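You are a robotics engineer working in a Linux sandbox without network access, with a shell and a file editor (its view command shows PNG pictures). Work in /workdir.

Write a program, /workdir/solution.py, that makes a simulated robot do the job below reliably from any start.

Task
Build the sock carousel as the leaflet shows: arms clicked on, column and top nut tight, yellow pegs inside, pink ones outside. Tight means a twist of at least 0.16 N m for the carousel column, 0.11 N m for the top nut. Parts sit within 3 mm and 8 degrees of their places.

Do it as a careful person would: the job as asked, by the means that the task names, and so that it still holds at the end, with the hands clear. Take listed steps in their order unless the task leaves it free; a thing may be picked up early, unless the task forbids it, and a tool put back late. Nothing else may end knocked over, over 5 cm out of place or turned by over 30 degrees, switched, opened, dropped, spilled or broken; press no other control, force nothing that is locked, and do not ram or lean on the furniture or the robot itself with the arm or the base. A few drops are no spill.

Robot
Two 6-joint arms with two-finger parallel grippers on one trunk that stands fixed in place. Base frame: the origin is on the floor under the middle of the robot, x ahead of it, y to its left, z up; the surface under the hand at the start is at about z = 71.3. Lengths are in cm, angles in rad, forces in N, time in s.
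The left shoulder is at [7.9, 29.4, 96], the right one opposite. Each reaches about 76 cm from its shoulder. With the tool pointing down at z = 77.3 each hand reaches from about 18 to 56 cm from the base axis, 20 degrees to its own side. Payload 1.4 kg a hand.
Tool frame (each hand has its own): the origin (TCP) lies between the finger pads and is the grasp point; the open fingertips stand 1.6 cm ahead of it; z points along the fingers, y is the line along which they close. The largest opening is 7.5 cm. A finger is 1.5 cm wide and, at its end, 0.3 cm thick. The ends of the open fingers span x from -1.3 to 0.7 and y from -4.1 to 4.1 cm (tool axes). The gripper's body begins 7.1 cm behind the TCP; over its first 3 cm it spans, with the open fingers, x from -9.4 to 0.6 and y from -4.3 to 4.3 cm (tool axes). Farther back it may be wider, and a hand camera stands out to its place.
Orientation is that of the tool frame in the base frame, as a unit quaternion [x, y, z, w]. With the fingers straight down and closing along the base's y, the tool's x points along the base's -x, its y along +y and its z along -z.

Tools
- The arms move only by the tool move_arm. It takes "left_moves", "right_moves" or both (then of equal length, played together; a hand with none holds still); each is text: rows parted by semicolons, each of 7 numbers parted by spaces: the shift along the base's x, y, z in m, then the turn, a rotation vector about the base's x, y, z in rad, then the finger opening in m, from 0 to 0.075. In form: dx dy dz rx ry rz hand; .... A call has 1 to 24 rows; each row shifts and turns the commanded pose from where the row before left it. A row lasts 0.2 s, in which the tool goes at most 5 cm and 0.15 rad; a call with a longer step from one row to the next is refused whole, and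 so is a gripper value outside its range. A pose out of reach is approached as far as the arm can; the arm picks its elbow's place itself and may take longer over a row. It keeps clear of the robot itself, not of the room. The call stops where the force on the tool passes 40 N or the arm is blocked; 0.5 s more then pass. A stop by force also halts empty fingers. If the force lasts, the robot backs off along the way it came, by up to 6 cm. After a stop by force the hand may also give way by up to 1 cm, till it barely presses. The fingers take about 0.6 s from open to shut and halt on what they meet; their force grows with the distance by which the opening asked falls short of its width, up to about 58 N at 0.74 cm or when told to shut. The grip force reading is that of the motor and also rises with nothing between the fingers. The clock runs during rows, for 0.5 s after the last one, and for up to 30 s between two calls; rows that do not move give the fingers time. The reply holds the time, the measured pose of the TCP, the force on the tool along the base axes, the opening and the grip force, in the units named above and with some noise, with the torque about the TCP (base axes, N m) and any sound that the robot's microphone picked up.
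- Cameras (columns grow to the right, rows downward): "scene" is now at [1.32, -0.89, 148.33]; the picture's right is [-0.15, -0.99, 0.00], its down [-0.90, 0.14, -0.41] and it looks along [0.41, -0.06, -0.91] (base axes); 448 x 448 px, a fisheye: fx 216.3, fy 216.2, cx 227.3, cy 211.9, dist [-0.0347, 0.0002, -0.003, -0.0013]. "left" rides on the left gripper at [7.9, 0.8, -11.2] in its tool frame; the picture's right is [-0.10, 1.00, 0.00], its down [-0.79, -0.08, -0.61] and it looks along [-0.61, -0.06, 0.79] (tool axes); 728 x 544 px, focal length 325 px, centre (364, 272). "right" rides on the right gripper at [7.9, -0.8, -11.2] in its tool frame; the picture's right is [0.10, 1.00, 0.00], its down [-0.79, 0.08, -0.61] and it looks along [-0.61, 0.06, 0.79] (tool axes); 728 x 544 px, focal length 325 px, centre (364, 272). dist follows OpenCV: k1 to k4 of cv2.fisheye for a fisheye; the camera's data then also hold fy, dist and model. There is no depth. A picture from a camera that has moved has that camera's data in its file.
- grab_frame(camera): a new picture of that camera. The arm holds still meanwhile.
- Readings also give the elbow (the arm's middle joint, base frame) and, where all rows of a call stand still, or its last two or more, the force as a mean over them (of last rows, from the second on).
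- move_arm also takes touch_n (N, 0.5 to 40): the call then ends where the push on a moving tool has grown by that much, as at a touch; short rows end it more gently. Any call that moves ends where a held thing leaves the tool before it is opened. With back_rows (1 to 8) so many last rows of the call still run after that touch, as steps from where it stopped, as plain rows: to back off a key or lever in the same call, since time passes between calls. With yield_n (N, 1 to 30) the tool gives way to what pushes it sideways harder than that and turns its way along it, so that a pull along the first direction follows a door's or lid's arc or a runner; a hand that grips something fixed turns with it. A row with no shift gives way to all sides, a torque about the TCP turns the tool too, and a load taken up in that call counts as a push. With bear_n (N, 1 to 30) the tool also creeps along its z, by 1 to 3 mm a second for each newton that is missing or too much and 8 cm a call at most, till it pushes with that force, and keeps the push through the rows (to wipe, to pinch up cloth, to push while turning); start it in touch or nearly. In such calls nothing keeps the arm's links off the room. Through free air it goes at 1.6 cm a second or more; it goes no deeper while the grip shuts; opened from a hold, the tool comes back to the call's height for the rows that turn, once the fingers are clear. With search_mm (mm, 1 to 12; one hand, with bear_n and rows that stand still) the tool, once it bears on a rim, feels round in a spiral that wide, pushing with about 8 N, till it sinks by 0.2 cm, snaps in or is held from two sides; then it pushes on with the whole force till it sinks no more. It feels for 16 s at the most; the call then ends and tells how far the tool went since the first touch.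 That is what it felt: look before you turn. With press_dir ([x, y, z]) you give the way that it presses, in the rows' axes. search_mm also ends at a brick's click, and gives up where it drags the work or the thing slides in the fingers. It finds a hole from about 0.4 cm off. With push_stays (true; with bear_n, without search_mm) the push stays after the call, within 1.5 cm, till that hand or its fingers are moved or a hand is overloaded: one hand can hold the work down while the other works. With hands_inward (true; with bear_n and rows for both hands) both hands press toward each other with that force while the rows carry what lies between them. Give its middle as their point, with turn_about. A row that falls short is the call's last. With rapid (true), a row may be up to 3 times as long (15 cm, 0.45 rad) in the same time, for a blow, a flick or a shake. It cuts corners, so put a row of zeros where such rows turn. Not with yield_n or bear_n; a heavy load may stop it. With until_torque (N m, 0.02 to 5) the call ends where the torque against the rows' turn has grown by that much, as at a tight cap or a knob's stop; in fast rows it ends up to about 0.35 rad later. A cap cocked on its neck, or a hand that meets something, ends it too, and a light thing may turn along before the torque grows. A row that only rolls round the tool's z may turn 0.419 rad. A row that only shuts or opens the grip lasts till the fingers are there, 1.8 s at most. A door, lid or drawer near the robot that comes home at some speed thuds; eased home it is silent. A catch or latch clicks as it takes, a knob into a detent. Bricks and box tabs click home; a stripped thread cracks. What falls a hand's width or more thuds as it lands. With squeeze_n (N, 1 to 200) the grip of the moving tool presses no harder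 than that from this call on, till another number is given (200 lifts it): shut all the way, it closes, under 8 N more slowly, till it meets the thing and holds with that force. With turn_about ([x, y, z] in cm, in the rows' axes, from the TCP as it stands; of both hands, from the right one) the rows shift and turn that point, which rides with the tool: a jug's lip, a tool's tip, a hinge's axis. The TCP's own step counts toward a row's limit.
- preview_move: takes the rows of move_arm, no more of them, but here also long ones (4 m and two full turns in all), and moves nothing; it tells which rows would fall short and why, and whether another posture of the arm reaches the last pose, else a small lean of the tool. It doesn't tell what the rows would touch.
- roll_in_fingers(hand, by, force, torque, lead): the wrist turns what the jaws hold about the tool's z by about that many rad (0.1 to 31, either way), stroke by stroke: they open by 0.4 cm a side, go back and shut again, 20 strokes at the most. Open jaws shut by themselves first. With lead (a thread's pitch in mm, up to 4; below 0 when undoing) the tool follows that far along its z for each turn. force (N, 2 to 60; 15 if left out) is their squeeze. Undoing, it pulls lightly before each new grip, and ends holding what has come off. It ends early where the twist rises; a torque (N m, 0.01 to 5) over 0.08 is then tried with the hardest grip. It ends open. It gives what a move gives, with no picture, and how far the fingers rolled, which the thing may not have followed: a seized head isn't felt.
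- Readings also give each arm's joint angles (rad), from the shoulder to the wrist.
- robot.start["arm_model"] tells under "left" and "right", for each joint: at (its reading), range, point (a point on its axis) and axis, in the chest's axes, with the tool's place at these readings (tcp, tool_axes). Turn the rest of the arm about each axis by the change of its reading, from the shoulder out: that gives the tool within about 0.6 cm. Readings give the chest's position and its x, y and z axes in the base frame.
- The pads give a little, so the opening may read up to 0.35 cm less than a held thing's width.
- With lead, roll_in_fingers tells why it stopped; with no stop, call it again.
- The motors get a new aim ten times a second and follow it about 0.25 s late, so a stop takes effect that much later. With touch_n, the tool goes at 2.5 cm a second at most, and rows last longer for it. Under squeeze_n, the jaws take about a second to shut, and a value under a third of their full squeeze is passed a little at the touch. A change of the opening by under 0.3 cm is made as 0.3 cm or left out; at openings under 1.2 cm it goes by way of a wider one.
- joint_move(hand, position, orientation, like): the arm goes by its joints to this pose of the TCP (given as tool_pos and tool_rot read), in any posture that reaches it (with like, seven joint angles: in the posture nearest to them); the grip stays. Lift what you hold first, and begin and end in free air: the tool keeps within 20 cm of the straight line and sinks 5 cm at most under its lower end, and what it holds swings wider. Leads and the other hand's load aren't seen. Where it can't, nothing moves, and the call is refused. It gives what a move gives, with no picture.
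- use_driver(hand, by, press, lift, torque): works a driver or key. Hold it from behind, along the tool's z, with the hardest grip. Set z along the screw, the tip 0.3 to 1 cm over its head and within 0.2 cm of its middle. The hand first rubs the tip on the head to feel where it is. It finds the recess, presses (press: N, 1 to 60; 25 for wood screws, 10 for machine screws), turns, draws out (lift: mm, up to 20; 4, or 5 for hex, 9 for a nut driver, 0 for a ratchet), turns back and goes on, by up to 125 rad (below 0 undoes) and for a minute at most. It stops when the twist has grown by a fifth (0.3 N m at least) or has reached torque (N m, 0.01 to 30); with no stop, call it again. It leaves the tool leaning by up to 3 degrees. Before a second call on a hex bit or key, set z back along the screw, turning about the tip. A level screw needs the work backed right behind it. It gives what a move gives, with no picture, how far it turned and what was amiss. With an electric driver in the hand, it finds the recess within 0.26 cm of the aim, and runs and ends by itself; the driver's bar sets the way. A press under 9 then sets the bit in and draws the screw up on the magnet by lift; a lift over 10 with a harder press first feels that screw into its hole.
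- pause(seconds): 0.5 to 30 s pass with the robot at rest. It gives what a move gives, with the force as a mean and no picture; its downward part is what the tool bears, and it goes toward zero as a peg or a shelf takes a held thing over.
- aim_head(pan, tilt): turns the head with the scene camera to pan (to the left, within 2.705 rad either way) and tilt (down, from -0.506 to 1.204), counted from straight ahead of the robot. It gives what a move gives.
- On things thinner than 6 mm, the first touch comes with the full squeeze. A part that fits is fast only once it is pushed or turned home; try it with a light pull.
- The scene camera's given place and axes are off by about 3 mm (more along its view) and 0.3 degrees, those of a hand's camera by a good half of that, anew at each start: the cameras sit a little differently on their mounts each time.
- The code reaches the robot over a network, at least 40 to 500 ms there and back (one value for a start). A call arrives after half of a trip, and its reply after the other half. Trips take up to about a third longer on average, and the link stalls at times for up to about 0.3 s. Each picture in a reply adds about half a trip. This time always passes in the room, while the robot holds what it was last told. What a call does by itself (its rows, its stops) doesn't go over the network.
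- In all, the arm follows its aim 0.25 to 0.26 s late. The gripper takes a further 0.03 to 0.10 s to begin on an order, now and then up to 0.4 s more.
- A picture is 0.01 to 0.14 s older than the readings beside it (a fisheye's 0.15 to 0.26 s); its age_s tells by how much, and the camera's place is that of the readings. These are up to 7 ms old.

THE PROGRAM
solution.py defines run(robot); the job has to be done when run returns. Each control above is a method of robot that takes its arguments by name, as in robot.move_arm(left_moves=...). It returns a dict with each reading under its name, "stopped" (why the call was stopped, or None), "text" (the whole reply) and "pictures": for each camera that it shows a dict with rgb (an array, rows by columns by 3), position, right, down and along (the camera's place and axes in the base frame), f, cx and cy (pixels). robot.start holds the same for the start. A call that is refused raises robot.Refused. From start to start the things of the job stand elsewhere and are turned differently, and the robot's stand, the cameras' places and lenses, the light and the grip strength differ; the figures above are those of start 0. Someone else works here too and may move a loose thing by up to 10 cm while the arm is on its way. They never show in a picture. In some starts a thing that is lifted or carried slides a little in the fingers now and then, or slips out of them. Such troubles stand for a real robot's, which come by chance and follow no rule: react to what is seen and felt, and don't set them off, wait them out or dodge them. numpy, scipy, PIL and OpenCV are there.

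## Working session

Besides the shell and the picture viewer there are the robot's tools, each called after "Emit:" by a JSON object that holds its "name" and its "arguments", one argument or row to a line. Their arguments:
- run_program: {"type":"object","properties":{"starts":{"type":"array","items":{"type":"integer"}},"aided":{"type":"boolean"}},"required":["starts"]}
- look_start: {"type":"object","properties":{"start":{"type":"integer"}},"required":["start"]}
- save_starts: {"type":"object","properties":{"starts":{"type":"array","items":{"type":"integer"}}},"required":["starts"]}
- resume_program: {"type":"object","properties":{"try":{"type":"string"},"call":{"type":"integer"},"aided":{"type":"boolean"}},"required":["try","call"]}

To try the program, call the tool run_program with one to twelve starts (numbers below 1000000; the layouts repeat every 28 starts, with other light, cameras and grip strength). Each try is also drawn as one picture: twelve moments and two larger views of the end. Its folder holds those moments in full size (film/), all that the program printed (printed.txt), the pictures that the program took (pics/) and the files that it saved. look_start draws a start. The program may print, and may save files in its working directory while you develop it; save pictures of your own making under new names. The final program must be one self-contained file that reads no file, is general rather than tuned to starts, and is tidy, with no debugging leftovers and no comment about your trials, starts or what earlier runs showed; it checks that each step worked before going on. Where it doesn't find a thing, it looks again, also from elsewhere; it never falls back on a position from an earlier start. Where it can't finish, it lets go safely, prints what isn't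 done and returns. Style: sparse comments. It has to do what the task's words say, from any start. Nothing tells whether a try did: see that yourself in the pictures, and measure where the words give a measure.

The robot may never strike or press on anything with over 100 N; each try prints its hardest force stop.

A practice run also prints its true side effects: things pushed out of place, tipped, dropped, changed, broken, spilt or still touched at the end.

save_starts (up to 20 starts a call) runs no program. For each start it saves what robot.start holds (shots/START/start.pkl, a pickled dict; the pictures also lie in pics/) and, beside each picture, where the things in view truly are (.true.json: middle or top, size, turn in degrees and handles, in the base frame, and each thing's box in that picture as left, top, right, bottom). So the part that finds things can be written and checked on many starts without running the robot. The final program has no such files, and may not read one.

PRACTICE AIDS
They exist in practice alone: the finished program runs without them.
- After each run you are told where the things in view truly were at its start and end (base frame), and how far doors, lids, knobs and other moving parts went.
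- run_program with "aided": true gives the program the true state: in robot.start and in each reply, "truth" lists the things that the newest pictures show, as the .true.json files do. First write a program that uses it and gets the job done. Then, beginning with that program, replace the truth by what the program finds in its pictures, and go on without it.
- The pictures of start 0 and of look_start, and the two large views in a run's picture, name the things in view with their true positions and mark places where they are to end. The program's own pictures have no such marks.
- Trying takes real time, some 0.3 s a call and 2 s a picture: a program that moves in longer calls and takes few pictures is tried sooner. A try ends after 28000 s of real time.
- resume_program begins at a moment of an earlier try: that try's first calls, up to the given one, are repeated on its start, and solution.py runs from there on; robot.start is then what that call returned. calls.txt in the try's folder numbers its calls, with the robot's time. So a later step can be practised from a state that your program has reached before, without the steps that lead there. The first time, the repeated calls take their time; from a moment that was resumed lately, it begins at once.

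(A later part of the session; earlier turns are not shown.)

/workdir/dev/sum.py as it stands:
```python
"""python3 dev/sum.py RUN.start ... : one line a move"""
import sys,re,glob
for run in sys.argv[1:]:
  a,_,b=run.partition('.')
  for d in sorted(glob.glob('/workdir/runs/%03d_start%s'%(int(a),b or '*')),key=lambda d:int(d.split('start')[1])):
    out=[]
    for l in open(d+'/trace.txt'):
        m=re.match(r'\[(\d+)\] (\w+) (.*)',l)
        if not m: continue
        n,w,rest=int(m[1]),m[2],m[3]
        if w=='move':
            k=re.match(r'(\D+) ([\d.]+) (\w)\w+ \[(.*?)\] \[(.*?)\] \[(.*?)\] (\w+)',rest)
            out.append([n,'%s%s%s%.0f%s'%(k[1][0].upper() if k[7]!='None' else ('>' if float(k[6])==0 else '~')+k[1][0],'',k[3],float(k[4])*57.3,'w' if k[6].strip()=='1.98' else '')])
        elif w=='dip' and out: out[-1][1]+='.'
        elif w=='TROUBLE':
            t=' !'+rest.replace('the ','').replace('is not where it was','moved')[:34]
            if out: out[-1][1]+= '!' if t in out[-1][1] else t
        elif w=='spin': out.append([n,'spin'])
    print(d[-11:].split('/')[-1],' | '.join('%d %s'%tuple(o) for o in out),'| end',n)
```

```bash
cd /workdir && cat dev/src/h_build.py | sed -n 1,330p
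```

```text
# ---------------------------------------------------------------- the carousel

HUB_SEAT, NUT_SEAT = FOOT_TOP + COLLAR_TOP, FOOT_TOP + SPINDLE_TOP
ARM_SLOTS = about(Z, yaws(4, 2 * PI)) @ pose([PIN_RADIUS - PIN_HOLE, 0, HUB_TOP])
ARM_ROOT = box_points((PIN_HOLE - 0.6, -0.7, 0), (PIN_HOLE + 0.75, 0.7, 0), 0.25)
SAG, ELBOW_ROOM = 0.065, TRUNK[0] + 11.6


@dataclass
class Fitting:
    """slots: where the parts of a kind belong, on the foot or on the hub. lip: the part's point that leads in.
    entry: its way from the first touch to the seat. weights: how much each miss counts then. rest: where it is let go."""
    slots: np.ndarray
    lip: tuple
    entry: float
    weights: np.ndarray
    rest: float = 0.0

    @property
    def hover(self):
        return self.entry - self.rest + 1.8


def tolerating(*slack, on_pin=False):
    """A pin that is pushed sideways turns with the hub, so such a miss also counts as a turn."""
    weights = np.diag(1 / np.array(slack))
    weights[5, 1] = -on_pin * weights[5, 5] / PIN_RADIUS
    return weights


ROUND = tolerating(0.08, 0.08, 0.3, 0.04, 0.04, 1)
SQUARE = tolerating(0.07, 0.3, 0.15, 0.05, 0.05, 0.025, on_pin=True)
FITTINGS = {COLUMN: Fitting(pose([FOOT_TOP * Z]), (0, 0, 0), STUD_TOP - FOOT_TOP, ROUND, 0.4),
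            HUB: Fitting(pose([HUB_SEAT * Z]), (0, 0, 0), COLUMN_TOP - COLLAR_TOP, ROUND),
            ARM: Fitting(ARM_SLOTS, (PIN_HOLE, 0, 0), PIN_TOP - HUB_TOP,
                         tolerating(0.055, 0.07, 0.3, 0.04, 0.04, 0.045, on_pin=True)),
            NUT: Fitting(pose([NUT_SEAT * Z]), (0, 0, 0), COLUMN_TOP - SPINDLE_TOP, ROUND, 0.6),
            **{kind: Fitting(ARM_SLOTS @ pose([PEG_HOLES[colour], 0, ARM_TOP - PEG_NECK]), (0, 0, 0), PEG_NECK,
                             tolerating(0.15, 0.04, 0.3, 0.05, 0.06, 0.06)) for colour, kind in PEGS.items()}}
ON_HUB = (ARM, *PEGS.values())


def find_arm(picture, guess, hole):
    """Fits an arm of the carousel that may lie a good way from guess."""
    def best(frames, count):
        return sorted(frames, key=lambda frame: -agreement(picture, ARM.shape, frame, 3))[:count]
    trials = best([guess @ pose([hole, 0.16 * across, 0], 0.04 * turn * Z) @ pose(-hole * X)
                   for across, turn in product(range(-5, 6), range(-3, 4))], 3)
    trials = [best(trial @ pose(np.outer(np.linspace(-1, 1, 13), X)), 1)[0] for trial in trials]
    prior = stiffness([0.15] * 3 + [0.025] * 3)
    return max((fit([picture], ARM.shape, trial, prior, reaches=(4, 3, 2, 2)) for trial in trials + [guess]),
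               key=lambda result: result.met)


class Carousel:
    """What has been built. filled lists kinds with their slots' numbers. The hub spins and rocks on its spindle, and
    each arm keeps the skew with which it has clicked on. The newest part stands proud until it is screwed down."""

    def __init__(self, place):
        self.frame, self.filled, self.unchecked, self.missed = pose([*place[:2], TABLE]), [], [], set()
        self.spun, self.skews, self.lost = np.eye(4), np.zeros(4), False
        self.update()

    def update(self, proud=0.0):
        self.stem, self.rotor = Shape().add(FOOT.shape, UPRIGHT), Shape().add(DISC, UPRIGHT).add(PINS, UPRIGHT)
        self.proud = proud
        for kind, index in self.filled:
            if kind in (COLUMN, ARM, NUT):
                seat = shifted(self.seat(kind, index), proud * (kind is self.filled[-1][0]) * Z)
                (self.rotor if kind is ARM else self.stem).add(kind.shape, seat)

    def add(self, kind, index):
        self.filled.append((kind, index))
        self.unchecked.append((kind, index))
        self.update(FITTINGS[kind].rest)

    def remove(self, kind, index):
        self.filled.remove((kind, index))
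        self.missed.add(kind)
        self.skews[index] *= kind is not ARM
        self.update()

    def count(self, kind):
        return (kind is FOOT) + sum(other is kind for other, _ in self.filled)

    def free(self, kind):
        return [index for index in range(kind.count) if (kind, index) not in self.filled]

    @property
    def hub(self):
        return self.frame @ pose(HUB_SEAT * Z) @ self.spun

    def seat(self, kind, index):
        pin = ARM_SLOTS[index] @ pose(PIN_HOLE * X)
        return pin @ about(Z, self.skews[index] * (kind in ON_HUB)) @ inverse(pin) @ FITTINGS[kind].slots[index]

    def slot(self, kind, index):
        return (self.hub if kind in ON_HUB else self.frame) @ self.seat(kind, index)

    def pegs(self):
        return [(kind.shape, self.slot(kind, index)) for kind, index in self.filled if kind in PEGS.values()]

    def pieces(self):
        return [(FOOT.shape, self.frame)] + [(kind.shape, self.slot(kind, index)) for kind, index in self.filled]

    def turned(self, angle):
        return self.frame @ about(Z, angle) @ inverse(self.frame)

    def bodies(self, spin=0.0):
        spinning = [(self.rotor, self.hub)] * self.count(HUB) + self.pegs()
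        return [(self.stem, self.frame)] + [(shape, self.turned(spin) @ frame) for shape, frame in spinning]

    def rockings(self):
        """The hub as it was, level, and sagging to its heavy side."""
        level = about(Z, heading(self.spun[:3, 0]))
        heavy = sum((ARM_SLOTS[index, :3, 0] for kind, index in self.filled if kind is ARM), np.zeros(3))
        sagging = level @ pose(1.6 * SAG * Z, SAG * np.cross(Z, unit(heavy)))
        return [self.spun, level] + [sagging] * bool(length(heavy) > 0.5) if self.count(ARM) else [level]

    def fit_stem(self, picture, shape, frame):
        prior = stiffness([0.4, 0.4, 0.12, 0.006, 0.006, 0.01])
        others = [(other, frame @ inverse(self.frame) @ place) for other, place in self.bodies()[1:]]
        return fit([picture.covered(others, 0.15)], shape, frame, prior, reaches=(8, 6, 4, 3, 2, 2))

    def fit_rotor(self, picture, foot, turn, slack):
        seat, scene = foot @ pose(HUB_SEAT * Z), picture.covered([(self.stem, foot)], -0.02)
        turns = np.arange(-int(turn / 0.025), int(turn / 0.025) + 1) * 0.025
        trials = [(agreement(scene, self.rotor, seat @ about(Z, angle) @ rocking, 3) - 0.05 * min(abs(angle), 0.5),
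                   seat @ about(Z, angle) @ rocking) for rocking in self.rockings()[:3 if turn else 1] for angle in turns]
        scene = scene.covered([(shape, seat @ self.spun @ inverse(self.hub) @ frame) for shape, frame in self.pegs()]
                              * (turn < 0.3), 0.1)
        prior = stiffness([slack, slack, 0.1, *[0.03 if self.count(ARM) else 0.003] * 2, 0.04 if turn else 0.012])

        def fit_from(frame):
            centre = shifted(frame, (seat - frame)[:3, 3])
            return fit([scene], self.rotor, frame, prior, centre, (8, 6) * (slack > 0.1) + (4, 3, 2, 2))
        best = max((fit_from(frame) for _, frame in sorted(trials, key=lambda trial: -trial[0])[:4]), key=lambda one: one.met)
        # a quarter turn off, most edges still match, so the colour round each pin tells which ones bear arms
        roots = carry(best.frame @ ARM_SLOTS, ARM_ROOT).reshape(-1, 3)
        white, teal = (picture.masks[colour][picture.index(roots)] & scene.shows(roots) for colour in ('white', 'teal'))
        borne, arms = (1.0 * white - teal).reshape(4, -1).mean(1), [(ARM, index) in self.filled for index in range(4)]
        quarters = best.frame @ about(Z, yaws(4, 2 * PI))
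        scores = [np.roll(arms, k) @ borne + 0.8 * (k == 0) - 0.05 * abs(gap(quarters[k], self.hub)[5]) for k in range(4)]
        trace('      borne', borne, np.array(arms) * 1.0, np.argmax(scores))
        return fit_from(quarters[np.argmax(scores)]) if np.argmax(scores) else best

    def locate(self, picture, turn=0.0):
        """Finds the foot, and the hub, which may have spun by turn; gives the foot's pose as this picture has it."""
        stem, least = self.fit_stem(picture, self.stem, self.frame), 0.5
        if stem.met < least and stem.count > 40:
            shapes, least = [self.stem] + [FOOT.shape] * (not self.count(HUB)), 0.35
            guesses = [snap(picture, FOOT, self.frame, 3), *hunt(picture.covered(self.bodies()[1:], 0.5), self.stem, self.frame, 1.5)]
            stem = max(stem, *(self.fit_stem(picture, *pair) for pair in product(shapes, guesses)), key=lambda result: result.met)
        found = stem.met >= least and stem.count > 15
        foot = stem.frame if found else self.frame
        LAST[:] = stem, None
        if self.count(HUB):
            feet = [foot] if found else [foot, *shifted(foot, ring(0.8, 0, 6))]
            rotor = max((self.fit_rotor(picture, each, turn, 0.1 if found else 0.5) for each in feet), key=lambda result: result.met)
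            whole = self.count(ARM) == ARM.count
            if found and self.count(ARM) and rotor.met < (0.5 if whole else 0.65):
                other = self.fit_rotor(picture, foot, PI / 4 if whole else PI, 0.1)
                rotor = other if other.met > max(rotor.met + 0.15, 0.55) else rotor
            LAST[1] = rotor
            if not found and rotor.met > 0.6:
                foot, found = shifted(foot, (rotor.frame - self.hub)[:3, 3]), True
            if found:
                self.spun = inverse(foot @ pose(HUB_SEAT * Z)) @ rotor.frame
        if not found and stem.count > 40:
            self.lost = True
            raise Trouble('the carousel is not where it was')
        self.frame = pose([*foot[:2, 3], TABLE])
        return foot

    def seen_slot(self, picture, foot, kind, index):
        """A slot's pose in a picture that has the foot there. A peg's is taken from its own arm."""
        drift = foot @ inverse(self.frame)
        if kind not in PEGS.values():
            return drift @ self.slot(kind, index)
        scene = picture.covered([(self.stem, foot)] + [(shape, drift @ frame) for shape, frame in self.pegs()], 0.1)
        arm = find_arm(scene, drift @ self.slot(ARM, index), PEG_HOLES[kind.colour])
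        trace('   arm', arm.met, arm.count, gap(arm.frame, drift @ self.slot(ARM, index)))
        LAST[2:] = [arm]
        if arm.met < 0.4:
            raise Trouble('the arm for the %s is not to be made out' % kind.name)
        return arm.frame @ inverse(self.seat(ARM, index)) @ self.seat(kind, index)

    def sight(self, picture, kind, index, turn=0.0):
        return self.seen_slot(picture, self.locate(picture, turn), kind, index)

    def inspect(self, picture, foot, kind, index):
        """How far above its seat a fitted part stands: inf if it is missing, nan if this picture cannot tell."""
        try:
            seat, lip = self.seen_slot(picture, foot, kind, index), FITTINGS[kind].lip
        except Trouble:
            return np.nan
        others = [(entry[0].shape, foot @ inverse(self.frame) @ self.slot(*entry)) for entry in self.filled if entry != (kind, index)]
        scene = picture.covered([(FOOT.shape, foot)] + others, -0.02).tinted(kind.colour)
        trials = shifted(seat, np.outer(np.arange(0, FITTINGS[kind].entry, 0.15), Z))
        start = max(trials, key=lambda frame: agreement(scene, kind.shape, frame, 3))
        result = fit([scene], kind.shape, start, stiffness([0.06, 0.06, 0.2, 0.02, 0.02, 0.02]), reaches=(4, 3, 2, 2))
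        points = carry(result.frame, 0.8 * cloud(kind.shape, 0.4) + 0.2 * kind.shape.middle)
        shown = scene.shows(points)
        colour = picture.masks[kind.colour][picture.index(points[shown])].sum() / (shown.sum() + 1)
        height = point(result.frame - seat, lip)[2]
        trace('inspect', kind.name, index, height, 'met', result.met, result.count, 'colour', colour, shown.mean())
        if shown.mean() < 0.2 or result.count < 20:
            return np.nan
        return height if result.met > 0.4 and colour > 0.3 else np.inf if colour < 0.3 else np.nan


LAST = []


# ---------------------------------------------------------------- building

def regard_load(hand, picture):
    """Finds how the part sits in the fingers; it can slide and swivel between the pads."""
    load, pads = hand.load, hand.here @ pose(0.7 * Z)
    shape, scene, last = load.kind.shape, picture.tinted(load.kind.colour), hand.here @ load.seat

    def fit_from(start, centre):
        arm = lever(pads[:3, 3] - centre[:3, 3])
        prior = arm.T @ stiffness([0.2, 0.06, 0.15, 0.02, 0.06, 0.02], pads[:3, :3]) @ arm
        return fit([scene], shape, start, prior, centre, (7, 5, 4, 3, 2, 2))

    def merit(option):
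        depths = [picture.depth(point(frame, shape.middle)) for frame in (option.frame, last)]
        return agreement(scene, shape, option.frame, 3) - 0.1 * np.ptp(depths)
    result = fit_from(last, hand.here @ load.taken)
    if result.met < 0.7:
        slips = [pads @ pose([0.3 * x, 0, 0.3 * z], 0.1 * turn * Y) @ inverse(pads) @ last
                 for x, z, turn in product(range(-3, 4), repeat=3)]
        slips.sort(key=lambda frame: -agreement(scene, shape, frame, 4))
        other = max((fit_from(slip, slip) for slip in slips[:5]), key=merit)
        trace('   slip', result.met, other.met, merit(result), merit(other), gap(inverse(hand.here) @ other.frame, load.seat))
        if merit(other) > merit(result) + 0.1:
            result, load.taken = other, inverse(hand.here) @ other.frame
    load.seat = inverse(hand.here) @ result.frame
    trace('   held', result.met, result.count, load.seat[:3, 3])
    return result.met


def skew_of(arm, slot):
    """How far an arm on its pin is turned from straight out, by the hub's turn and by where the hub's middle lies."""
    middle = point(inverse(arm) @ slot, (PIN_HOLE - PIN_RADIUS) * X)
    return (gap(arm, slot)[5] + middle[1] / PIN_RADIUS) / 2


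class Hunch:
    """Guesses at how far a slot truly lies from where it is seen. A picture tells least along its line of sight."""
    GRID = np.array(list(product(np.linspace(-3, 3, 25), *[np.linspace(-3, 3, 7)] * 2)))

    def __init__(self, sight, weights):
        self.errors = self.GRID @ [0.2 * sight, 0.045 * X, 0.045 * Y] - 0.05 * sight
        self.odds, self.weights, self.heights = (1 + self.GRID ** 2 / 6).prod(1) ** -3.5, weights, []

    def chance(self, misses):
        return np.exp(-length(misses @ self.weights) ** 2 / 2)

    def best(self):
        fitness = 0.05 + np.exp(-(np.mean(self.heights or [0], 0) / 0.08) ** 2 / 2)
        shares = self.chance(self.errors[:, None] - self.errors) * self.odds * fitness
        return np.average(self.errors, 0, shares[shares.sum(1).argmax()])

    def landed(self, aimed, seen):
        """The load has come down on the rim, or on its bevel; it was aimed, and is seen, this far from the rim's middle."""
        misses = seen - self.errors
        self.heights.append(misses[:, 2] + 0.1 * self.chance(misses / 2))
        self.odds *= (1 - 0.7 * self.chance(misses)) * (1 - 0.5 * self.chance(aimed - self.errors))


SWEEP = 1.8


@dataclass
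class Thread:
    """knob: the height at which the part is turned; twist: the reading at which it is tight, joint friction included."""
    knob: float
    strokes: int
    twist: float


THREADS = {COLUMN: Thread(7.5, 7, 0.42), NUT: Thread(2.2, 12, 0.36)}


# poses from which an arm falls to where it lies: over its end, with its other face up, and off its edge
LEANING = np.array([about(Z, turn) @ pose(-side * ARM_END * X, -side * slope * Y) @ pose([side * ARM_END, 0, ARM_TOP], PI * X)
                    for turn, side, slope in product((0, PI), (-1, 1), (1.1, 1.22))])
TIPPED = pose(1.3 * Z) @ about(X, yaws(4, 2 * PI) + PI / 4) @ pose(-ARM_TOP / 2 * Z)


def fallen(frame):
    flat = max(frame @ inverse(np.vstack([LEANING[:4], TIPPED])), key=lambda option: option[2, 2])
    return lying_at(ARM, UPRIGHT, heading(flat[:3, 0]), flat[:3, 3])


def cheapest(moves):
    return min((move.cost for move in moves), default=np.inf)


class Builder(Workplace):
    def confirm(self, picture, part, guess, planned, slack):
        """The motion that takes the part from planned to where this picture has it, near guess. A flat view does not
        tell how a standing peg is turned."""
        kind, corners = part.kind, carry(part.frame, part.kind.shape.corners)
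        others = [(other.kind.shape, guess @ inverse(kind.like(part.frame, guess)) @ other.frame)
                  for other in self.map.parts if other is not part]
        others = [(shape, frame) for shape, frame in others + [(CHEST, UPRIGHT), (LEAFLET, self.room.leaflet)] + self.carousel.pieces()
                  if shape.hides(carry(inverse(frame), corners), point(inverse(frame), picture.eye)).any()]
        scene = picture.covered(others, 0.05)
        sighting = judge(scene, kind, guess, 0, 0.2)
        if sighting.fit.met < 0.65:
            sighting = max(sighting, judge(scene, kind, snap(scene, kind, guess, 1.5), 0, 0.2), key=lambda one: one.fit.met)
        seen, inside = coverage(scene, kind, sighting.fit.frame)[:2]
        frame = shifted(sighting.frame, point(sighting.fit.frame - sighting.frame, kind.shape.middle))
        if kind in PEGS.values() and part.upright and unit(picture.eye - part.middle)[2] < 0.4:
            frame = nudge(frame, gap(kind.like(guess, frame), frame) * [0, 0, 0, 1, 1, 1])
        trace('confirm', kind.name, sighting.fit.met, sighting.fit.count, inside, seen, gap(frame, planned), gap(frame, sighting.frame)[:3])
        if part not in self.map.parts or sighting.fit.met < 0.45 or sighting.fit.met + max(inside, 0.25) < 1.05:
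            if part in self.map.parts and others and seen < 0.35 and part.looks > 2:
                return kind.like(guess, planned) @ inverse(planned)
            part.merit *= 0.8 if inside > 0.2 else 0.5
        elif self.map.agrees(replace(part, frame=frame), planned, slack):
            return kind.like(frame, planned) @ inverse(planned)
        else:
            self.map.put(kind, shifted(sighting.frame, (part.rest - sighting.frame)[2, 3] * Z), 0.6, part)
        raise Trouble('the %s is not where it was' % kind.name)
```

```bash
cd /workdir && sed -n 330,660p dev/src/h_build.py
```

```text
        raise Trouble('the %s is not where it was' % kind.name)

    def approach(self, move, way, opening):
        """Comes to within way of a grip and looks at the part again; gives the motion that mends the plan."""
        hand, part, planned = move.hand, move.part, move.part.frame
        self.travel(hand, hand.joints_for(shifted(move.source @ move.grip.frames[0], way)), opening)
        picture = self.scan(hand)
        picture.camera, guess = hand.here @ hand.lens(), part.frame
        for seen, relative, _ in picture.view.notes:
            if seen is part:
                guess = shifted(guess, point(picture.camera @ relative - guess, part.kind.shape.middle))
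        return self.confirm(picture, part, guess, planned, 1.3)

    def pick(self, move):
        hand, part, grip, width = move.hand, move.part, move.grip.frames[0], move.grip.widths[0]
        planned, tool = part.frame, move.source @ grip
        motion = self.approach(move, -6 * tool[:3, 2], width + 1.9)
        hand.settle(motion @ tool @ pose(-2.4 * Z), 0.3, 3)
        tool = self.confirm(hand.look(), part, motion @ planned, motion @ planned, 0.5) @ motion @ tool
        # this posture is shunned from now on, unless the grip takes
        hand.failures.append(hand.joints_for(move.source @ grip))
        if not hand.slide(tool, 0.8):
            raise Trouble('something is in the way of the %s' % part.kind.name)
        hand.settle(tool, 0.3, 3)
        trace('pick miss', gap(tool, hand.here))
        if length(gap(tool, hand.here)[:3]) > 0.7:
            raise Trouble('the fingers do not get round the %s' % part.kind.name)
        hand.stay(1, 0, squeeze_n=200)
        self.map.parts.remove(part)
        if part.kind in PEGS.values() and part.upright and move.index is None:
            move = move.settled(hand.width)
        step = gap(inverse(hand.here) @ tool, UPRIGHT) * [1, 0, 1, 0, 1, 0]
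        seat = pose(step[:3], step[3:]) @ inverse(move.grip.frames[0])
        hand.load = Load(part.kind, seat, seat, move.grip.widths[0], move)
        hand.check_load()
        hand.failures.pop()
        hand.lift(4)
        hand.check_load()

    def drag(self, move):
        hand, part, handle = move.hand, move.part, move.handle
        tool = self.approach(move, 4 * Z, 0.0) @ move.source @ move.grip.frames[0]
        hand.settle(shifted(tool, 1.3 * Z), 0.25, 3)
        hand.failures.append(hand.joints)
        hand.slide(tool, 0.4, push=0.8 * handle.push)
        start, self.tumbled = hand.here, self.tumbled or part.kind is ARM
        trace('drag from', gap(start, tool), hand.force, near(hand.robot, part.kind.name, part.middle, 8))
        hand.slide(shifted(tool, move.way / handle.share), 0.6, push=handle.push)
        self.map.put(part.kind, shifted(part.frame, handle.share * (hand.here - start)[:3, 3] * (X + Y)), 0.55, part)
        trace('drag to', gap(hand.here, tool), hand.force, move.way)
        hand.lift(4, 0.8)
        self.scan(hand)
        trace('dragged', near(hand.robot, part.kind.name.split()[-1], part.middle, 12))
        if any(length(other.middle - part.middle) < 0.25 * length(move.way) for other in self.map.of(part.kind)):
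            raise Trouble('the %s does not follow the fingertips' % part.kind.name)
        hand.failures.pop()

    def let_go(self, hand, way):
        hand.stay(2, hand.load.width + 1.2)
        hand.load = None
        hand.slide(shifted(hand.here, 1.5 * unit(way)), 0.8)
        hand.slide(shifted(hand.here, way - 1.5 * unit(way)))

    def set_down(self, hand, target):
        """Puts the load on the table, as nearly at target as the way it sits in the fingers allows."""
        load = hand.load

        def best_tool():
            exact, planned = target @ inverse(load.seat), target @ load.move.grip.frames[0]
            tools = nudge(exact, np.outer(np.linspace(0, 1, 8), gap(planned, exact)))
            fits = hand.reaches(tools) & hand.reaches(shifted(tools, 3 * Z))
            chosen = tools[fits.argmax() if fits.any() else -1]
            return shifted(chosen, (carry(exact, load.points)[:, 2].min() - carry(chosen, load.points)[:, 2].min()) * Z)
        self.travel(hand, hand.joints_for(shifted(best_tool(), 3 * Z)))
        hand.check_load()
        self.tumbled |= regard_load(hand, hand.look()) < 0.6 and load.kind is ARM
        tool = best_tool()
        hand.settle(shifted(tool, 0.7 * Z), 0.15, 3)
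        if carry(tool, load.points)[:, 2].min() < TABLE + 1.5:
            hand.land(tool)
        trace('set down', near(hand.robot, load.kind.name.split()[-1], target[:3, 3], 8))
        frame = shifted(target, (hand.here @ load.seat - target)[:3, 3] * (X + Y))
        falls = load.kind is ARM and frame[2, 2] < 0.9 and not ARM.on_edge(frame)
        if load.kind is ARM and self.upturned is not None:
            self.upturned = None if falls else frame[:3, 3]
        self.tumbled |= falls
        self.map.put(load.kind, fallen(frame) if falls else frame, 0.7)
        self.let_go(hand, -6 * hand.here[:3, 2] if falls or hand.here[2, 2] > -0.54 else 5 * Z)
        self.scan(hand)

    def aim_load(self, hand, index, turn, free=True):
        """Looks at the carousel, and at the load while that hangs free; gives the pose of the load's slot."""
        hand.check_load()
        picture, kind = hand.look(), hand.load.kind
        if free and regard_load(hand, picture) < 0.45:
            raise Trouble('the %s is not held as it should be' % kind.name)
        held = hand.here @ hand.load.seat
        picture.cover(kind.shape, held, 0.1)
        slot = kind.like(self.carousel.sight(picture, kind, index, turn), held)
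        debug(hand, picture, held, slot)
        return slot

    def line_up(self, hand, index, offset):
        """Brings the load's lip to just above the rim of its slot, offset from where that is seen; gives this rim."""
        kind, fitting = hand.load.kind, FITTINGS[hand.load.kind]
        for look in range(5):
            rim = shifted(self.aim_load(hand, index, 0.2 * (look == 0)), fitting.entry * Z + offset) @ pose(fitting.lip)
            tip = hand.load.seat @ pose(fitting.lip)
            over = (hand.here @ tip - rim)[:3, 3]
            if over[2] < -0.1 and length(over[:2]) < 0.35:
                return rim
            if not hand.reaches(shifted(rim, np.outer([1, fitting.rest - fitting.entry], Z)) @ inverse(tip)).all():
                raise Trouble('the %s is held too much askew' % kind.name)
            aim = tip, rim, 0.45, fitting.weights
            miss = length(hand.miss(*aim)[0])
            trace('   miss', hand.miss(*aim)[0])
            if look and miss < 0.7 + 0.25 * look:
                break
            if miss > 4:
                hand.settle(shifted(rim, (1.1 if over[2] > 1.4 else 0.55) * Z) @ inverse(tip), 0.3, 2)
            if miss <= 4 or over[2] <= 1.4:
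                hand.trim(*aim)
        if length(hand.miss(*aim)[0]) > 4:
            raise Trouble('the %s does not come in line' % kind.name)
        return rim

    def insert(self, hand, index):
        """Dips the load past the rim of its slot and takes it home; learns from each landing on the rim."""
        load, fitting = hand.load, FITTINGS[hand.load.kind]
        sight = unit(hand.here[:3] @ (load.seat @ pose(fitting.lip) - hand.lens())[:, 3])
        hunch = Hunch(sight, self.carousel.slot(load.kind, index)[:3, :2] @ fitting.weights[:2, :2])
        is_peg = load.kind in PEGS.values()
        for dips in range(10):
            error = hunch.best()
            rim, tip = self.line_up(hand, index, error), load.seat @ pose(fitting.lip)
            hand.dip(tip, (hand.here @ tip - rim)[2, 3] + (1.1 if is_peg else 0.85))
            trace('dip', (rim - hand.here @ tip)[2, 3], hand.force, near(hand.robot, load.kind.name.split()[-1], rim[:3, 3], 5))
            slot, tip = self.aim_load(hand, index, 0.1, load.kind is COLUMN), load.seat @ pose(fitting.lip)
            seen = (hand.here @ tip - slot @ pose(fitting.lip))[:3, 3] - fitting.entry * Z
            trace('sunk', -seen[2], error, seen)
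            sunk = min((error - seen)[2], (rim - hand.here @ tip)[2, 3])
            if sunk > (0.12 if is_peg else 0.3) and self.take_home(hand, index, shifted(slot, error), sunk > 0.3 or dips > 2):
                return
            hunch.landed(error, seen)
            hand.dip(tip, min((hand.here @ tip - rim)[2, 3], 0) - 0.7)
        raise Trouble('the %s does not go in' % load.kind.name)

    def take_home(self, hand, index, slot, sure):
        """Brings a load that seems to have entered down to its seat; tells whether it went."""
        kind, fitting = hand.load.kind, FITTINGS[hand.load.kind]
        tool = shifted(slot, fitting.rest * Z) @ inverse(hand.load.seat)
        if kind in PEGS.values():
            return self.press(hand, tool, sure) < PEG_NECK - 1.5
        if kind is not ARM:
            return hand.land(tool) < max(fitting.entry - fitting.rest - 0.55, 0.3)
        left = (self.square(hand, index, slot) - hand.here @ hand.load.seat) @ [*fitting.lip, 1]
        if not self.click(hand, shifted(hand.here, left[2] * Z)):
            if self.tumbled or self.doubt > 2:
                # an arm looks the same from both faces, but it clicks only the right way up
                self.upturned = hand.here[:3, 3]
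                hand.failures.pop()
            raise Trouble('the arm does not click')
        self.carousel.skews[index] = skew_of(hand.here @ hand.load.seat, self.aim_load(hand, index, 0.1, False))
        trace('skew', self.carousel.skews * 57.3)
        return True

    def square(self, hand, index, slot):
        """Turns an arm on its pin until it points straight out, since it stays as it clicks on."""
        tip = hand.load.seat @ pose(FITTINGS[ARM].lip)
        for count in range(7):
            turn = np.r_[0, 0, 0, gap(slot, hand.here @ tip)[3:5], -skew_of(hand.here @ hand.load.seat, slot)]
            trace('square', turn * 57.3, hand.force)
            if abs(turn[5]) < 0.025 + 0.004 * count:
                break
            hand.trim(tip, nudge(hand.here @ tip, turn), 0, SQUARE, tries=2)
            slot = self.aim_load(hand, index, 0.1, False)
        return slot

    @staticmethod
    def click(hand, tool):
        """Presses harder and harder until the snap is heard."""
        joints = np.tile(hand.joints_for(tool), (2, 1))
        for push in (6, 12, 17, 22, 27, 32):
            if 'snap' in hand.heard or not hand.follow(joints, push):
                break
            trace('push', push, hand.force, hand.heard)
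        hand.relax()
        return 'snap' in hand.heard

    def press(self, hand, tool, sure=True):
        """Pushes a peg down through its tight hole, little harder than it needs and slanting toward the foot."""
        way, push = 0.02 * (self.carousel.frame - tool)[:3, 3] * (X + Y) - Z, 6
        for _ in range(16):
            before = (hand.here - tool)[2, 3]
            hand.slide(shifted(tool, max(before - 1, -1) * Z), 0.5, push=push, way=way)
            after = (hand.here - tool)[2, 3]
            trace('press', push, after, hand.force, near(hand.robot, 'peg', tool[:3, 3], 2), tr(hand.robot, 'column'))
            if before - after < 0.25:
                if after < 0.05 * (push - 6) or push > (16 if sure or after < PEG_NECK - 1.5 else 8):
                    break
                push += 3
        hand.relax()
        return after

    def mount(self, move):
        hand, kind, index = move.hand, move.part.kind, move.index
        self.travel(hand, hand.joints_for(shifted(move.target, FITTINGS[kind].hover * Z) @ inverse(hand.load.seat)))
        hand.heard = ''
        hand.failures.append(hand.joints_for(move.target @ move.grip.frames[0]))
        self.insert(hand, index)
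        hand.failures.pop()
        trace('seated', hand.force, near(hand.robot, kind.name.split()[-1], move.target[:3, 3], 3))
        self.let_go(hand, 4.5 * Z)
        self.carousel.add(kind, index)
        self.check(hand, PI / 4 if kind is HUB else 0.4)

    def check(self, hand=None, turn=0.4):
        """Makes sure that the unchecked parts sit home, looking again from elsewhere where a picture leaves doubt."""
        carousel = self.carousel
        heights = {entry: [] for entry in carousel.unchecked}
        for left in reversed(range(6 + len(heights) // 2)):
            hand = hand or self.face_carousel(carousel.unchecked)
            picture = hand.look()
            foot = carousel.locate(picture, turn)
            debug(hand, picture)
            hand = None
            for kind, index in list(carousel.unchecked):
                limit = 0.2 + (FITTINGS[kind].rest + 0.3) * (kind in THREADS and kind not in self.tight)
                height, seen = carousel.inspect(picture, foot, kind, index), heights[kind, index]
                seen += [height] * (not np.isnan(height))
                if height < limit:
                    carousel.unchecked.remove((kind, index))
                elif len(seen) > 1 and min(seen[-2:]) == np.inf:
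                    carousel.unchecked.remove((kind, index))
                    carousel.remove(kind, index)
                    self.tight.discard(kind)
                    raise Trouble('the %s has not stayed in its place' % kind.name)
                elif len(seen) > (left > 2) and max(seen[-2:]) < np.inf:
                    self.push_home(kind, index, seen[-1])
                    seen.clear()
                    break
            if not carousel.unchecked:
                break
        trace('unseen', len(carousel.unchecked))
        self.unseen, carousel.unchecked = [kind.name for kind, _ in carousel.unchecked], []

    def face_carousel(self, entries):
        """Takes a hand to where its camera sees these parts from the side."""
        spots = np.array([point(self.carousel.slot(kind, index), kind.shape.middle + Z) for kind, index in entries])
        marks, options = np.vstack([spots, carry(self.carousel.frame, np.outer([FOOT_TOP, HUB_SEAT], Z))]), []
        for hand in self.hands:
            joints, shows = self.viewpoints(hand, marks, np.ones(len(marks)), 400)
            sights = spots.mean(0) - hand.camera(joints, 0.0, hand.errors)[:, :3, 3]
            scores = shows.sum(1) - 0.1 * length(sights) - 2 * np.abs(unit(sights)[:, 2] + 0.65)
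            options += [(score, hand, stop) for score, stop in zip(scores, joints)]
        _, hand, joints = max(options, key=lambda option: option[0] + 0.7 * self.random.random())
        self.travel(hand, joints)
        return hand

    def push_home(self, kind, index, height):
        """Deals with a part that stands proud."""
        if kind in THREADS:
            self.tight.discard(kind)
        elif kind in PEGS.values():
            self.reseat(kind, index, height)
        else:
            self.poke(kind, index, height)

    def reseat(self, kind, index, height):
        """Takes a peg by its head, which sets it straight, and presses it home."""
        carousel, grips = self.carousel, PEG_GRIPS[PEG_GRIPS.widths < 1.5].leaning(0, 40)
        for may_spin in (True, True, False):
            carousel.filled.remove((kind, index))
            move = min(self.endings(kind, [index], grips, may_spin), key=lambda end: end.cost, default=None)
            carousel.filled.append((kind, index))
            if not move:
                raise Trouble('no hand can press the %s home' % kind.name)
            if not move.spin:
                break
            self.turn_hub(move.spin)
        hand, grip, opening = move.hand, move.grip.frames[0], move.grip.widths[0] + 1.7
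        self.travel(hand, hand.joints_for(shifted(move.target, (height + 2.5) * Z) @ grip), opening)
        tool = kind.like(self.aim_at(hand, kind, index, 0.2), move.target) @ grip
        hand.settle(shifted(tool, (height + 1.7) * Z), 0.2, 3)
        hand.settle(shifted(tool, height * Z), 0.15, 2)
        hand.stay(1, 0, squeeze_n=200)
        self.press(hand, shifted(hand.here, -(height + 0.25) * Z))
        hand.stay(2, opening)
        hand.lift(4.5)

    def poke(self, kind, index, height):
        """Presses the hub or an arm with the shut fingertips."""
        top = pose((1.0, 0, HUB_TOP) if kind is HUB else (PIN_HOLE + 1.2, 0, ARM_TOP))
        spots = shifted(self.carousel.slot(kind, index) @ top, (height + 1.2) * Z) @ about(Z, yaws(24, 2 * PI))
        heights, options = self.heights(), []
        for hand in self.hands:
            costs, frames = self.access(hand, spots, TOUCHES, heights, False)
            options += zip(costs + 4 * TOUCHES.costs, [hand] * len(costs), frames @ TOUCHES.frames)
        cost, hand, tool = min(options, key=lambda option: option[0])
        if not np.isfinite(cost):
            raise Trouble('no hand can press the %s home' % kind.name)
        self.travel(hand, hand.joints_for(shifted(tool, 3 * Z)), 0.0)
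        tool = shifted(tool, (self.aim_at(hand, kind, index, 0.2) @ top - spots[0])[:3, 3])
        hand.settle(shifted(tool, (height + 0.8) * Z), 0.15, 3)
        hand.heard = ''
        (self.click if kind is ARM else self.press)(hand, tool)
        hand.lift(4)

    def screw(self, kind):
        """Turns the part down stroke by stroke, and tightens it once it stops."""
        carousel, thread, opening = self.carousel, THREADS[kind], GRIPS[kind].widths[0] + 2.7
        hand = min(self.hands, key=lambda other: length(other.shoulder[:3, 3] - carousel.frame[:3, 3]))
        knob = FITTINGS[kind].slots[0] @ pose(thread.knob * Z)
        facing = heading(carousel.frame[:3, 3] - hand.shoulder[:3, 3])

        def come_over():
            self.travel(hand, hand.joints_for(tool_pose(point(carousel.frame @ knob, 5 * Z), facing, 0, -SWEEP)), opening)
            picture = hand.look()
            tool = tool_pose((carousel.locate(picture, PI / 4) @ knob)[:3, 3], facing)
            debug(hand, picture)
            hand.settle(shifted(tool, 2.5 * Z) @ about(Z, -SWEEP), 0.2, 2)
            return tool
        tool = come_over()
        for _ in range(thread.strokes + 10):
            if self.stroke(hand, shifted(tool, (0.15 + 0.1 * self.doubt + carousel.proud) * Z), opening, kind):
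                carousel.update(max(0, carousel.proud - FITTINGS[kind].rest / thread.strokes))
                continue
            hand.lift(4)
            tool = come_over()
            if self.tighten(hand, tool, opening, thread.twist):
                self.tight.add(kind)
```

```bash
cd /workdir && sed -n 660,960p dev/src/h_build.py
```

```text
                self.tight.add(kind)
                carousel.update()
                self.draw_out(hand, opening)
                hand.lift(5)
                carousel.locate(hand.look(), PI / 4)
                return
        raise Trouble('the %s does not get tight' % kind.name)

    def way_out(self):
        """A free way for a carousel that stands so near the trunk that its outer pegs would touch that."""
        ways = (ELBOW_ROOM - self.carousel.frame[0, 3]) * (X + np.outer([0, -0.25, 0.25, -0.5, 0.5], Y))
        swept = carry(self.carousel.frame, ring(6.6, 0.2, 90)) + np.linspace(0.2, 1, 9)[:, None, None, None] * ways[:, None]
        heights = Heights(self.ground, [(part.kind.shape, part.frame) for part in self.map.parts])
        free = (heights.clearance(swept) >= 0.3).all(0) & self.room.holds(self.carousel.frame[:3, 3] + ways, 6)
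        return ways[free.argmax()] if free.any() and ways[0, 0] > 0.5 else None

    def draw_out(self, hand, opening):
        way = self.way_out()
        trace('way out', way)
        if way is not None:
            hand.stay(1, 0, squeeze_n=200)
            start = hand.here
            hand.slide(shifted(start, way + 0.3 * Z), 0.3, push=3, way=Z + unit(way))
            trace('drawn', gap(hand.here, start), hand.force, tr(hand.robot, 'column', 'foot'))
            hand.slide(shifted(hand.here, (start - hand.here)[2, 3] * Z), 0.2)
            hand.relax()
            self.carousel.frame = shifted(self.carousel.frame, (hand.here - start)[:3, 3] * (X + Y))
            hand.stay(2, opening)
            trace('left', gap(hand.here, start), hand.force, tr(hand.robot, 'column', 'foot'))

    def stroke(self, hand, tool, opening, kind):
        """Half a turn with a light grip; tells whether the part ran freely. At full stretch the pads swivel a little on it."""
        def turning(rolls):
            joints = hand.joints_for(tool @ about(Z, rolls)[:, None] @ pose(0.8 * Z) @ about(Y, -0.015 * np.arange(12)) @ pose(-0.8 * Z))
            return joints[np.arange(len(rolls)), np.minimum(hand.leeway(joints * [1, 1, 1, 1, 1, 0]), 0.1).argmax(1)]
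        hand.slide(tool @ about(Z, -SWEEP))
        if (hand.here - tool)[2, 3] < -0.2:
            hand.settle(tool @ about(Z, -SWEEP), 0.2, 1)
        hand.stay(1, 0, squeeze_n=22)
        if abs(hand.width - GRIPS[kind].widths[0]) > 0.6:
            hand.stay(1, opening)
            self.carousel.unchecked = [(kind, 0)]
            raise Trouble('there is nothing to turn')
        rolls = np.linspace(-SWEEP, SWEEP, 15)[1:]
        free = hand.follow(turning(rolls), 2, rapid=True, until_torque=0.11) and hand.torque[2] < 0.2
        trace('stroke', free, hand.joints[5], hand.torque, hand.force, hand.width, (hand.here - tool)[:3, 3], (hand.reply['stopped'] or '')[:70],
              tr(hand.robot, kind.name.split()[-1])[-1:])
        hand.stay(1, opening)
        if free:
            hand.follow(turning(rolls[::-1] - 0.25), rapid=True)
        return free

    @staticmethod
    def tighten(hand, tool, opening, twist):
        """Winds the wrist up little by little with a firm grip, leaning on the part; tells whether it bore the twist."""
        start = tool @ about(Z, -SWEEP)
        hand.slide(start)
        hand.settle(start, 0.2, 2)
        hand.stay(1, 0, squeeze_n=200)
        start, tight = hand.here, False
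        for roll in np.arange(0, 0.5, 0.015):
            hand.follow(hand.joints_for(start @ about(Z, [roll, roll])), 8)
            trace('tighten', roll, hand.joints[5], hand.torque, hand.force, tr(hand.robot, 'column', 'nut', 'foot'), hand.heard)
            tight = hand.torque[2] > twist
            if tight or roll > 0.15 and hand.torque[2] < 0.17:
                break
        hand.follow(np.tile(hand.joints, (2, 1)) - 0.01 * np.eye(6)[5])
        hand.stay(2, opening)
        return tight

    def add(self, kind):
        if not self.search(kind, 1, 12):
            # one that seemed to have come off may be in its place after all
            if kind in self.carousel.missed:
                for index in self.carousel.free(kind):
                    self.carousel.add(kind, index)
            raise Trouble('the %s is not to be seen' % kind.name)
        move = (not self.carousel.count(ARM) and self.rescue()) or self.choose(kind)
        for again in (True, True, False):
            if move.spin:
                trace('spin', move.spin)
                self.turn_hub(move.spin)
                move = self.choose(kind, again)
        self.carry_out(move)

    def carry_out(self, move):
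        trace('move', move.part.kind.name, move.cost, move.hand.name, move.grip.leans, move.grip.costs, move.grip.widths, move.index, move.part.middle)
        if not move.grip.widths[0]:
            return self.drag(move)
        self.pick(move)
        if move.index is None:
            self.set_down(move.hand, move.hand.load.move.target)
        else:
            self.mount(move)

    def put_back(self, hand):
        """Sets the load down where that is easiest, be it where it came from."""
        load, heights, options = hand.load, self.heights(), []
        stages = list(self.stages(load.kind, load.move.source, heights))
        for frame in [load.move.source] * (not load.move.part.perched) + list(self.random.permutation(stages)[:80]):
            cost, target = self.access(hand, variants(load.kind, frame), load.move.grip, heights, False)
            if np.isfinite(cost[0]) and heights.clearance(carry(frame, cloud(load.kind.shape, 0.8)) + 0.2 * Z) >= 0.3:
                options.append((2 * cost[0] + 0.2 * self.remoteness(frame[:3, 3]) - 2 * frame[2, 2], target[0]))
        if not options:
            raise Trouble('no room to put the %s down' % load.kind.name)
        self.set_down(hand, min(options, key=lambda option: option[0])[1])

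    def recover(self):
        """Empties the hands, lifts them clear and takes stock."""
        for hand in self.hands:
            kind, low = hand.load and hand.load.kind, self.heights().clearance(carry(hand.here, hand.points())) < 2
            if kind and not hand.holds():
                self.tumbled |= kind is ARM
                hand.stay(2, max(hand.width, hand.load.width) + 1.2)
                hand.load = None
            if low:
                hand.lift(4, 0.8)
            if hand.load:
                self.put_back(hand)
            elif kind or low:
                self.scan(hand)
            if kind:
                self.search(kind, self.loose(kind), 5)
        if self.carousel and self.carousel.lost:
            self.park(self.hands)
            self.carousel.frame = snap(self.overview(), FOOT, self.carousel.frame, 13)
            self.carousel.lost = False

    def attempt(self, step, *arguments):
        """Tries a step until it goes through."""
        for count in range(14):
            self.doubt = min(count, 6)
            try:
                if count:
                    self.recover()
                return step(*arguments)
            except (Trouble, ValueError, self.robot.Refused) as trouble:
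                print('Trying again:', trouble)
                trace('TROUBLE', trouble, traceback.format_exc() if isinstance(trouble, ValueError) else '')
        raise Trouble('too many setbacks')

    def look_round(self):
        self.take_in(self.overview(), 0.3)
        for hand in self.hands:
            self.survey(hand, 8)
        for kind in KINDS[:-1]:
            self.search(kind, kind.count, 4)
        if not self.map.sure(FOOT):
            raise Trouble('the foot is not to be seen')
        foot = self.map.sure(FOOT)[0]
        self.map.parts.remove(foot)
        self.carousel = Carousel(foot.middle)

    def next_step(self):
        """Does the next thing that the leaflet asks for; tells whether all is built and checked."""
        if not self.carousel:
            return self.look_round()
        if self.carousel.unchecked:
            return self.check()
        for kind in FITTINGS:
            if self.loose(kind):
                return self.add(kind)
            if kind in THREADS and kind not in self.tight:
                return self.screw(kind)
        self.carousel.unchecked = [entry for entry in self.carousel.filled if entry[0] in (NUT, *PEGS.values())]
        self.check()
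        return len(self.tight) == len(THREADS)

    def build(self):
        for _ in range(70):
            if self.attempt(self.next_step):
                return self.park(self.hands)
            checkpoint(self)
        raise Trouble('it takes too many steps')

    def give_up(self):
        """Puts down what is held, draws the hands back and tells what is left to do."""
        for step in (self.recover, lambda: self.park(self.hands)):
            with suppress(Trouble, ValueError, self.robot.Refused):
                step()
        left = ['%s (%d)' % (kind.name, self.loose(kind)) for kind in FITTINGS if self.loose(kind)]
        left += ['tightening the ' + kind.name for kind in THREADS if kind not in self.tight]
        return ', '.join(left) or 'the last check'

    def endings(self, kind, free, grips, may_spin):
        """For each hand and grip, the best way to hold a part at one of the free slots, be it with the hub spun."""
        carousel, best = self.carousel, {}
        spun = carousel.spun
        for angle in wrap(yaws(12, 2 * PI)) if may_spin and kind in ON_HUB and carousel.count(ARM) else [0.0]:
            carousel.spun = about(Z, angle + heading(spun[:3, 0]))
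            heights = self.heights()
            goals = np.array([variants(kind, shifted(carousel.slot(kind, index), FITTINGS[kind].rest * Z)) for index in free])
            for hand in self.hands:
                costs, targets = self.access(hand, goals.reshape(-1, 4, 4), grips, heights, False, max(4, FITTINGS[kind].hover + 0.4))
                costs += grips.costs + (SPIN + 0.2 * abs(angle)) * bool(angle) + self.doubt * self.random.random(len(costs))
                for k in np.flatnonzero(np.isfinite(costs)):
                    index = free[length(goals[:, 0, :3, 3] - targets[k][:3, 3]).argmin()]
                    if (hand, k) not in best or costs[k] < best[hand, k].cost:
                        best[hand, k] = Move(costs[k], None, hand, grips[[k]], None, targets[k], index, angle)
        carousel.spun = spun
        return list(best.values())

    def topplings(self, part):
        """For each hand and grip, the best way to hold an arm on the table so that it falls over."""
        heights, ends = self.heights(part), []
        flat = lying_at(ARM, UPRIGHT, heading(part.frame[:3, 0]), part.middle)
        poses, grips = (TIPPED, EDGE_GRIPS) if ARM.on_edge(part.frame) else (LEANING, END_GRIPS)
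        frames = (np.array([flat, *self.stages(ARM, flat, heights)])[:, None] @ poses).reshape(-1, 4, 4)
        for hand, height in product(self.hands, (0, 1.2)):
            costs, targets = self.access(hand, shifted(frames, height * Z), grips, heights, False)
            ends += [Move(costs[k] + 6 * height, None, hand, grips[[k]], None, targets[k]) for k in np.flatnonzero(np.isfinite(costs))]
        return ends

    def choose(self, kind, may_spin=True):
        """The next move toward fitting a part of this kind: straight, else by a new grip, else by clearing room."""
        parts = self.map.sure(kind)[:self.loose(kind)]
        if kind is ARM and self.upturned is not None:
            parts = [min(parts, key=lambda part: length(part.middle - self.upturned))]
            ends = self.topplings(parts[0])
        elif all(kind.on_edge(part.frame) for part in parts):
            parts, ends = parts[:1], self.topplings(parts[0])
        else:
            ends = self.endings(kind, self.carousel.free(kind), GRIPS[kind], may_spin)
        if not ends:
            raise Trouble('no hand can put the %s in its place' % kind.name)
        parts = {part: self.heights(part) for part in parts}
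        moves = sorted((move for part in parts for move in self.direct(part, ends, parts[part])), key=lambda move: move.cost)
        moves = list(islice((move for move in moves if any(self.direct(move.part, [move], self.heights(move.part, spin=move.spin)))), 1))
        if cheapest(moves) > DETOUR + 2.5 + self.doubt:
            for part, heights in parts.items():
                def onward(frame):
                    moved = replace(part, frame=frame)
                    costs = [cheapest(self.direct(moved, ends, heights)), FAR + self.remoteness(moved.middle)]
                    if kind in PEGS.values() and not moved.upright:
                        costs += [12 + self.pick_costs(hand, moved, RAISING, heights)[0].min() for hand in self.hands]
                    return min(costs)
                moves += self.detours(part, onward)
                if cheapest(moves) > 9:
                    moves += self.shifts(part, onward)
        for part in parts:
            if cheapest(moves) >= FAR:
                moves += self.clearings(part) + (self.uncoverings(part) if may_spin else [])
        if not moves:
            for part in parts:
                part.looks = 0
            raise Trouble('no hand can take hold of the %s' % kind.name)
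        return min(moves, key=lambda move: move.cost)

    def uncoverings(self, part):
        """Turns of the hub that let a hand get at a part under its arms."""
        def effort(spin):
            return min((costs[0] for _, _, costs, _ in self.holds_on(part, self.heights(part, spin=spin))), default=FAR)
        if length(part.middle - self.carousel.frame[:3, 3]) > 24 or effort(0) < FAR:
            return []
        spins = wrap(yaws(24, 2 * PI))
        efforts = np.array([effort(spin) for spin in spins])
        costs = SPIN + 0.5 * np.abs(spins) + efforts + 0.1 * (np.roll(efforts, 1) + np.roll(efforts, -1))
        return [Move(cost, part, None, None, None, None, spin=spin) for cost, spin in zip(costs, spins) if cost < FAR]

    def rescue(self):
        """A move for a part that the finished carousel would shut in, if there is one."""
        for part in self.map.parts:
            if part.kind in (NUT, *ON_HUB) and length(part.middle - self.carousel.frame[:3, 3]) < 24:
                outlook = self.outlook(part)
                moves = self.detours(part, outlook) if outlook(part.frame) > 4 else []
                if cheapest(moves) < FAR:
                    return min(moves, key=lambda move: move.cost)
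        return None

    def turn_hub(self, angle):
        """Leads an arm round between the open fingers, by as much of angle as a hand can."""
        carousel, heights, options = self.carousel, self.heights(), []
        surroundings = Heights(self.ground)
        turns = carousel.turned(np.linspace(0, angle, 13))
        for hand, (kind, index) in product(self.hands, carousel.filled):
            if kind is ARM:
                frame = carousel.slot(ARM, index)
                for cost, grip in zip(self.access(hand, frame[None], STRADDLES, heights, False)[0] + STRADDLES.costs, STRADDLES.frames):
                    joints = hand.joints_for(shifted(turns[:, None] @ frame @ grip, np.outer([0, 4], Z)))
                    steps = np.cumprod(surroundings.arm_clearance(hand, joints, hand_points(3.5)).min(1) >= 1).sum()
                    options.append((cost - 0.5 * steps, steps, hand, index, grip))
        cost, steps, hand, index, grip = min(options, key=lambda option: option[0])
        if not np.isfinite(cost) or steps < 3:
            raise Trouble('no hand can turn the hub')
        self.travel(hand, hand.joints_for(shifted(carousel.slot(ARM, index) @ grip, 4 * Z)), 3.5)
        tool = self.aim_at(hand, ARM, index, 0.2) @ grip
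        hand.settle(shifted(tool, 2.5 * Z), 0.3, 2)
        hand.slide(tool)
        angle *= (steps - 1) / 12
        joints = hand.joints_for(carousel.turned(np.linspace(0, angle, int(abs(angle) / 0.1) + 2)) @ tool)
        hand.follow(joints[np.cumprod(hand.leeway(joints) > -0.02) > 0])
        carousel.spun = about(Z, angle) @ carousel.spun
        hand.lift(4)
        self.aim_at(hand, ARM, index, 0.4)

    def aim_at(self, hand, kind, index, turn):
        picture = hand.look()
        slot = self.carousel.sight(picture, kind, index, turn)
        debug(hand, picture)
        return slot
```

```bash
cd /workdir && python3 dev/sum.py 67.62; python3 dev/sum.py 67.81; python3 dev/sum.py 67.71
```

```text
067_start62 43 ~al30 | 66 ~al10 | 86 ~cl-40 !column moved  | 92 ~cl-40 | 112 Cl0. | 205 Hl46. | 242 Al20. | 288 Al0. !arm does not click  | 378 Al10. !arm does not click  | 432 Al20. | 462 Al0.......... !arm does not go in  | 629 Al20. !arm is held too much askew  | 692 Al0. | 718 spin | 726 Ar30.. | 779 >nl46 | 792 ~nl52 !nut moved  | 800 >nr57 | 812 Nl52. | 936 Yl30. | 962 Yr50. | 1013 Yl0w.. | 1066 >yl40 !yellow peg does not follow fingert | 1077 >yl30 | 1085 ~yl52w | 1116 ~yl25 | 1139 ~yr25 | 1162 Yl50. | 1216 Pr20. | 1254 Pl30. | 1284 Pl30. | 1314 spin | 1321 Pl50. !pink peg has not stayed in its pla !pink peg is not to be seen !!! | 1607 spin | 1615 Pl20 !pink peg moved  | 1630 Pl0 !pink peg moved  | 1634 Pl0 !pink peg moved  | 1657 spin | 1665 ~pl0w !pink peg moved  !pink peg is not to be seen  !pink peg has not stayed in its pla !no hand can take hold of pink peg !! | 1798 spin | 1806 spin | 1813 Pl0 !pink peg moved  | 1825 ~pl0w !pink peg moved  !pink peg is not to be seen  !pink peg has not stayed in its pla | end 1879
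067_start81 45 ~yl10 | 67 ~cl90 | 88 ~cl60 | 107 Cl0. | 201 Hl10 !hub moved  | 209 Hr40. | 252 Al10. | 280 Al-15.. | 326 Ar40. | 360 spin | 370 Ar40. !arm does not click  | 418 Al-15. | 448 >nl46 | 457 >nl52 | 466 Nl52 !fingers do not get round nut  | 476 Nl52 !nut moved  | 481 >nr57 !nut does not follow fingertips  | 492 >nr57 | 502 >nl52 | 514 >nr57 | 525 >nl52 !nut moved  | 542 >nl52 !nut moved  | 547 >nl52 !nut moved  | 563 >nr57 !no hand can take hold of nut ! | 579 >nl52 !nut moved  | 594 >nl52 !nut moved  | 612 >nl52 !nut moved  | 627 >nl52 !nut moved  | 642 >nl52 | 653 >nl57 | 663 >nl52 !nut moved  | 676 >nl57 | 685 Nl46. | 794 Yl20. | 824 Yl20. | 856 Yl20. | 884 spin | 891 Yr20. | 926 Pr20. | 961 Pl30. | 996 ~pl42w | 1018 Pl10. | 1050 spin | 1057 Pr30w !pink peg moved  | 1061 spin | 1070 spin | 1077 spin | 1084 ~pr40 | 1105 Pl10. | end 1169
067_start71 44 ~pr30 | 65 ~yr40 | 85 ~cr130 | 108 Cr75... | 250 Hl30. | 278 Al20. | 307 Al20.......... !arm does not go in  | 477 Al10. | 509 Al0. | 539 Al0. | 564 Nl46. | 671 Yl10. | 699 Yl20. | 725 Yl10. | 761 spin | 768 Yr30. | 806 Pl10.. | 868 Pl10. | 906 Pr30. | 938 Pl50. | end 994
```

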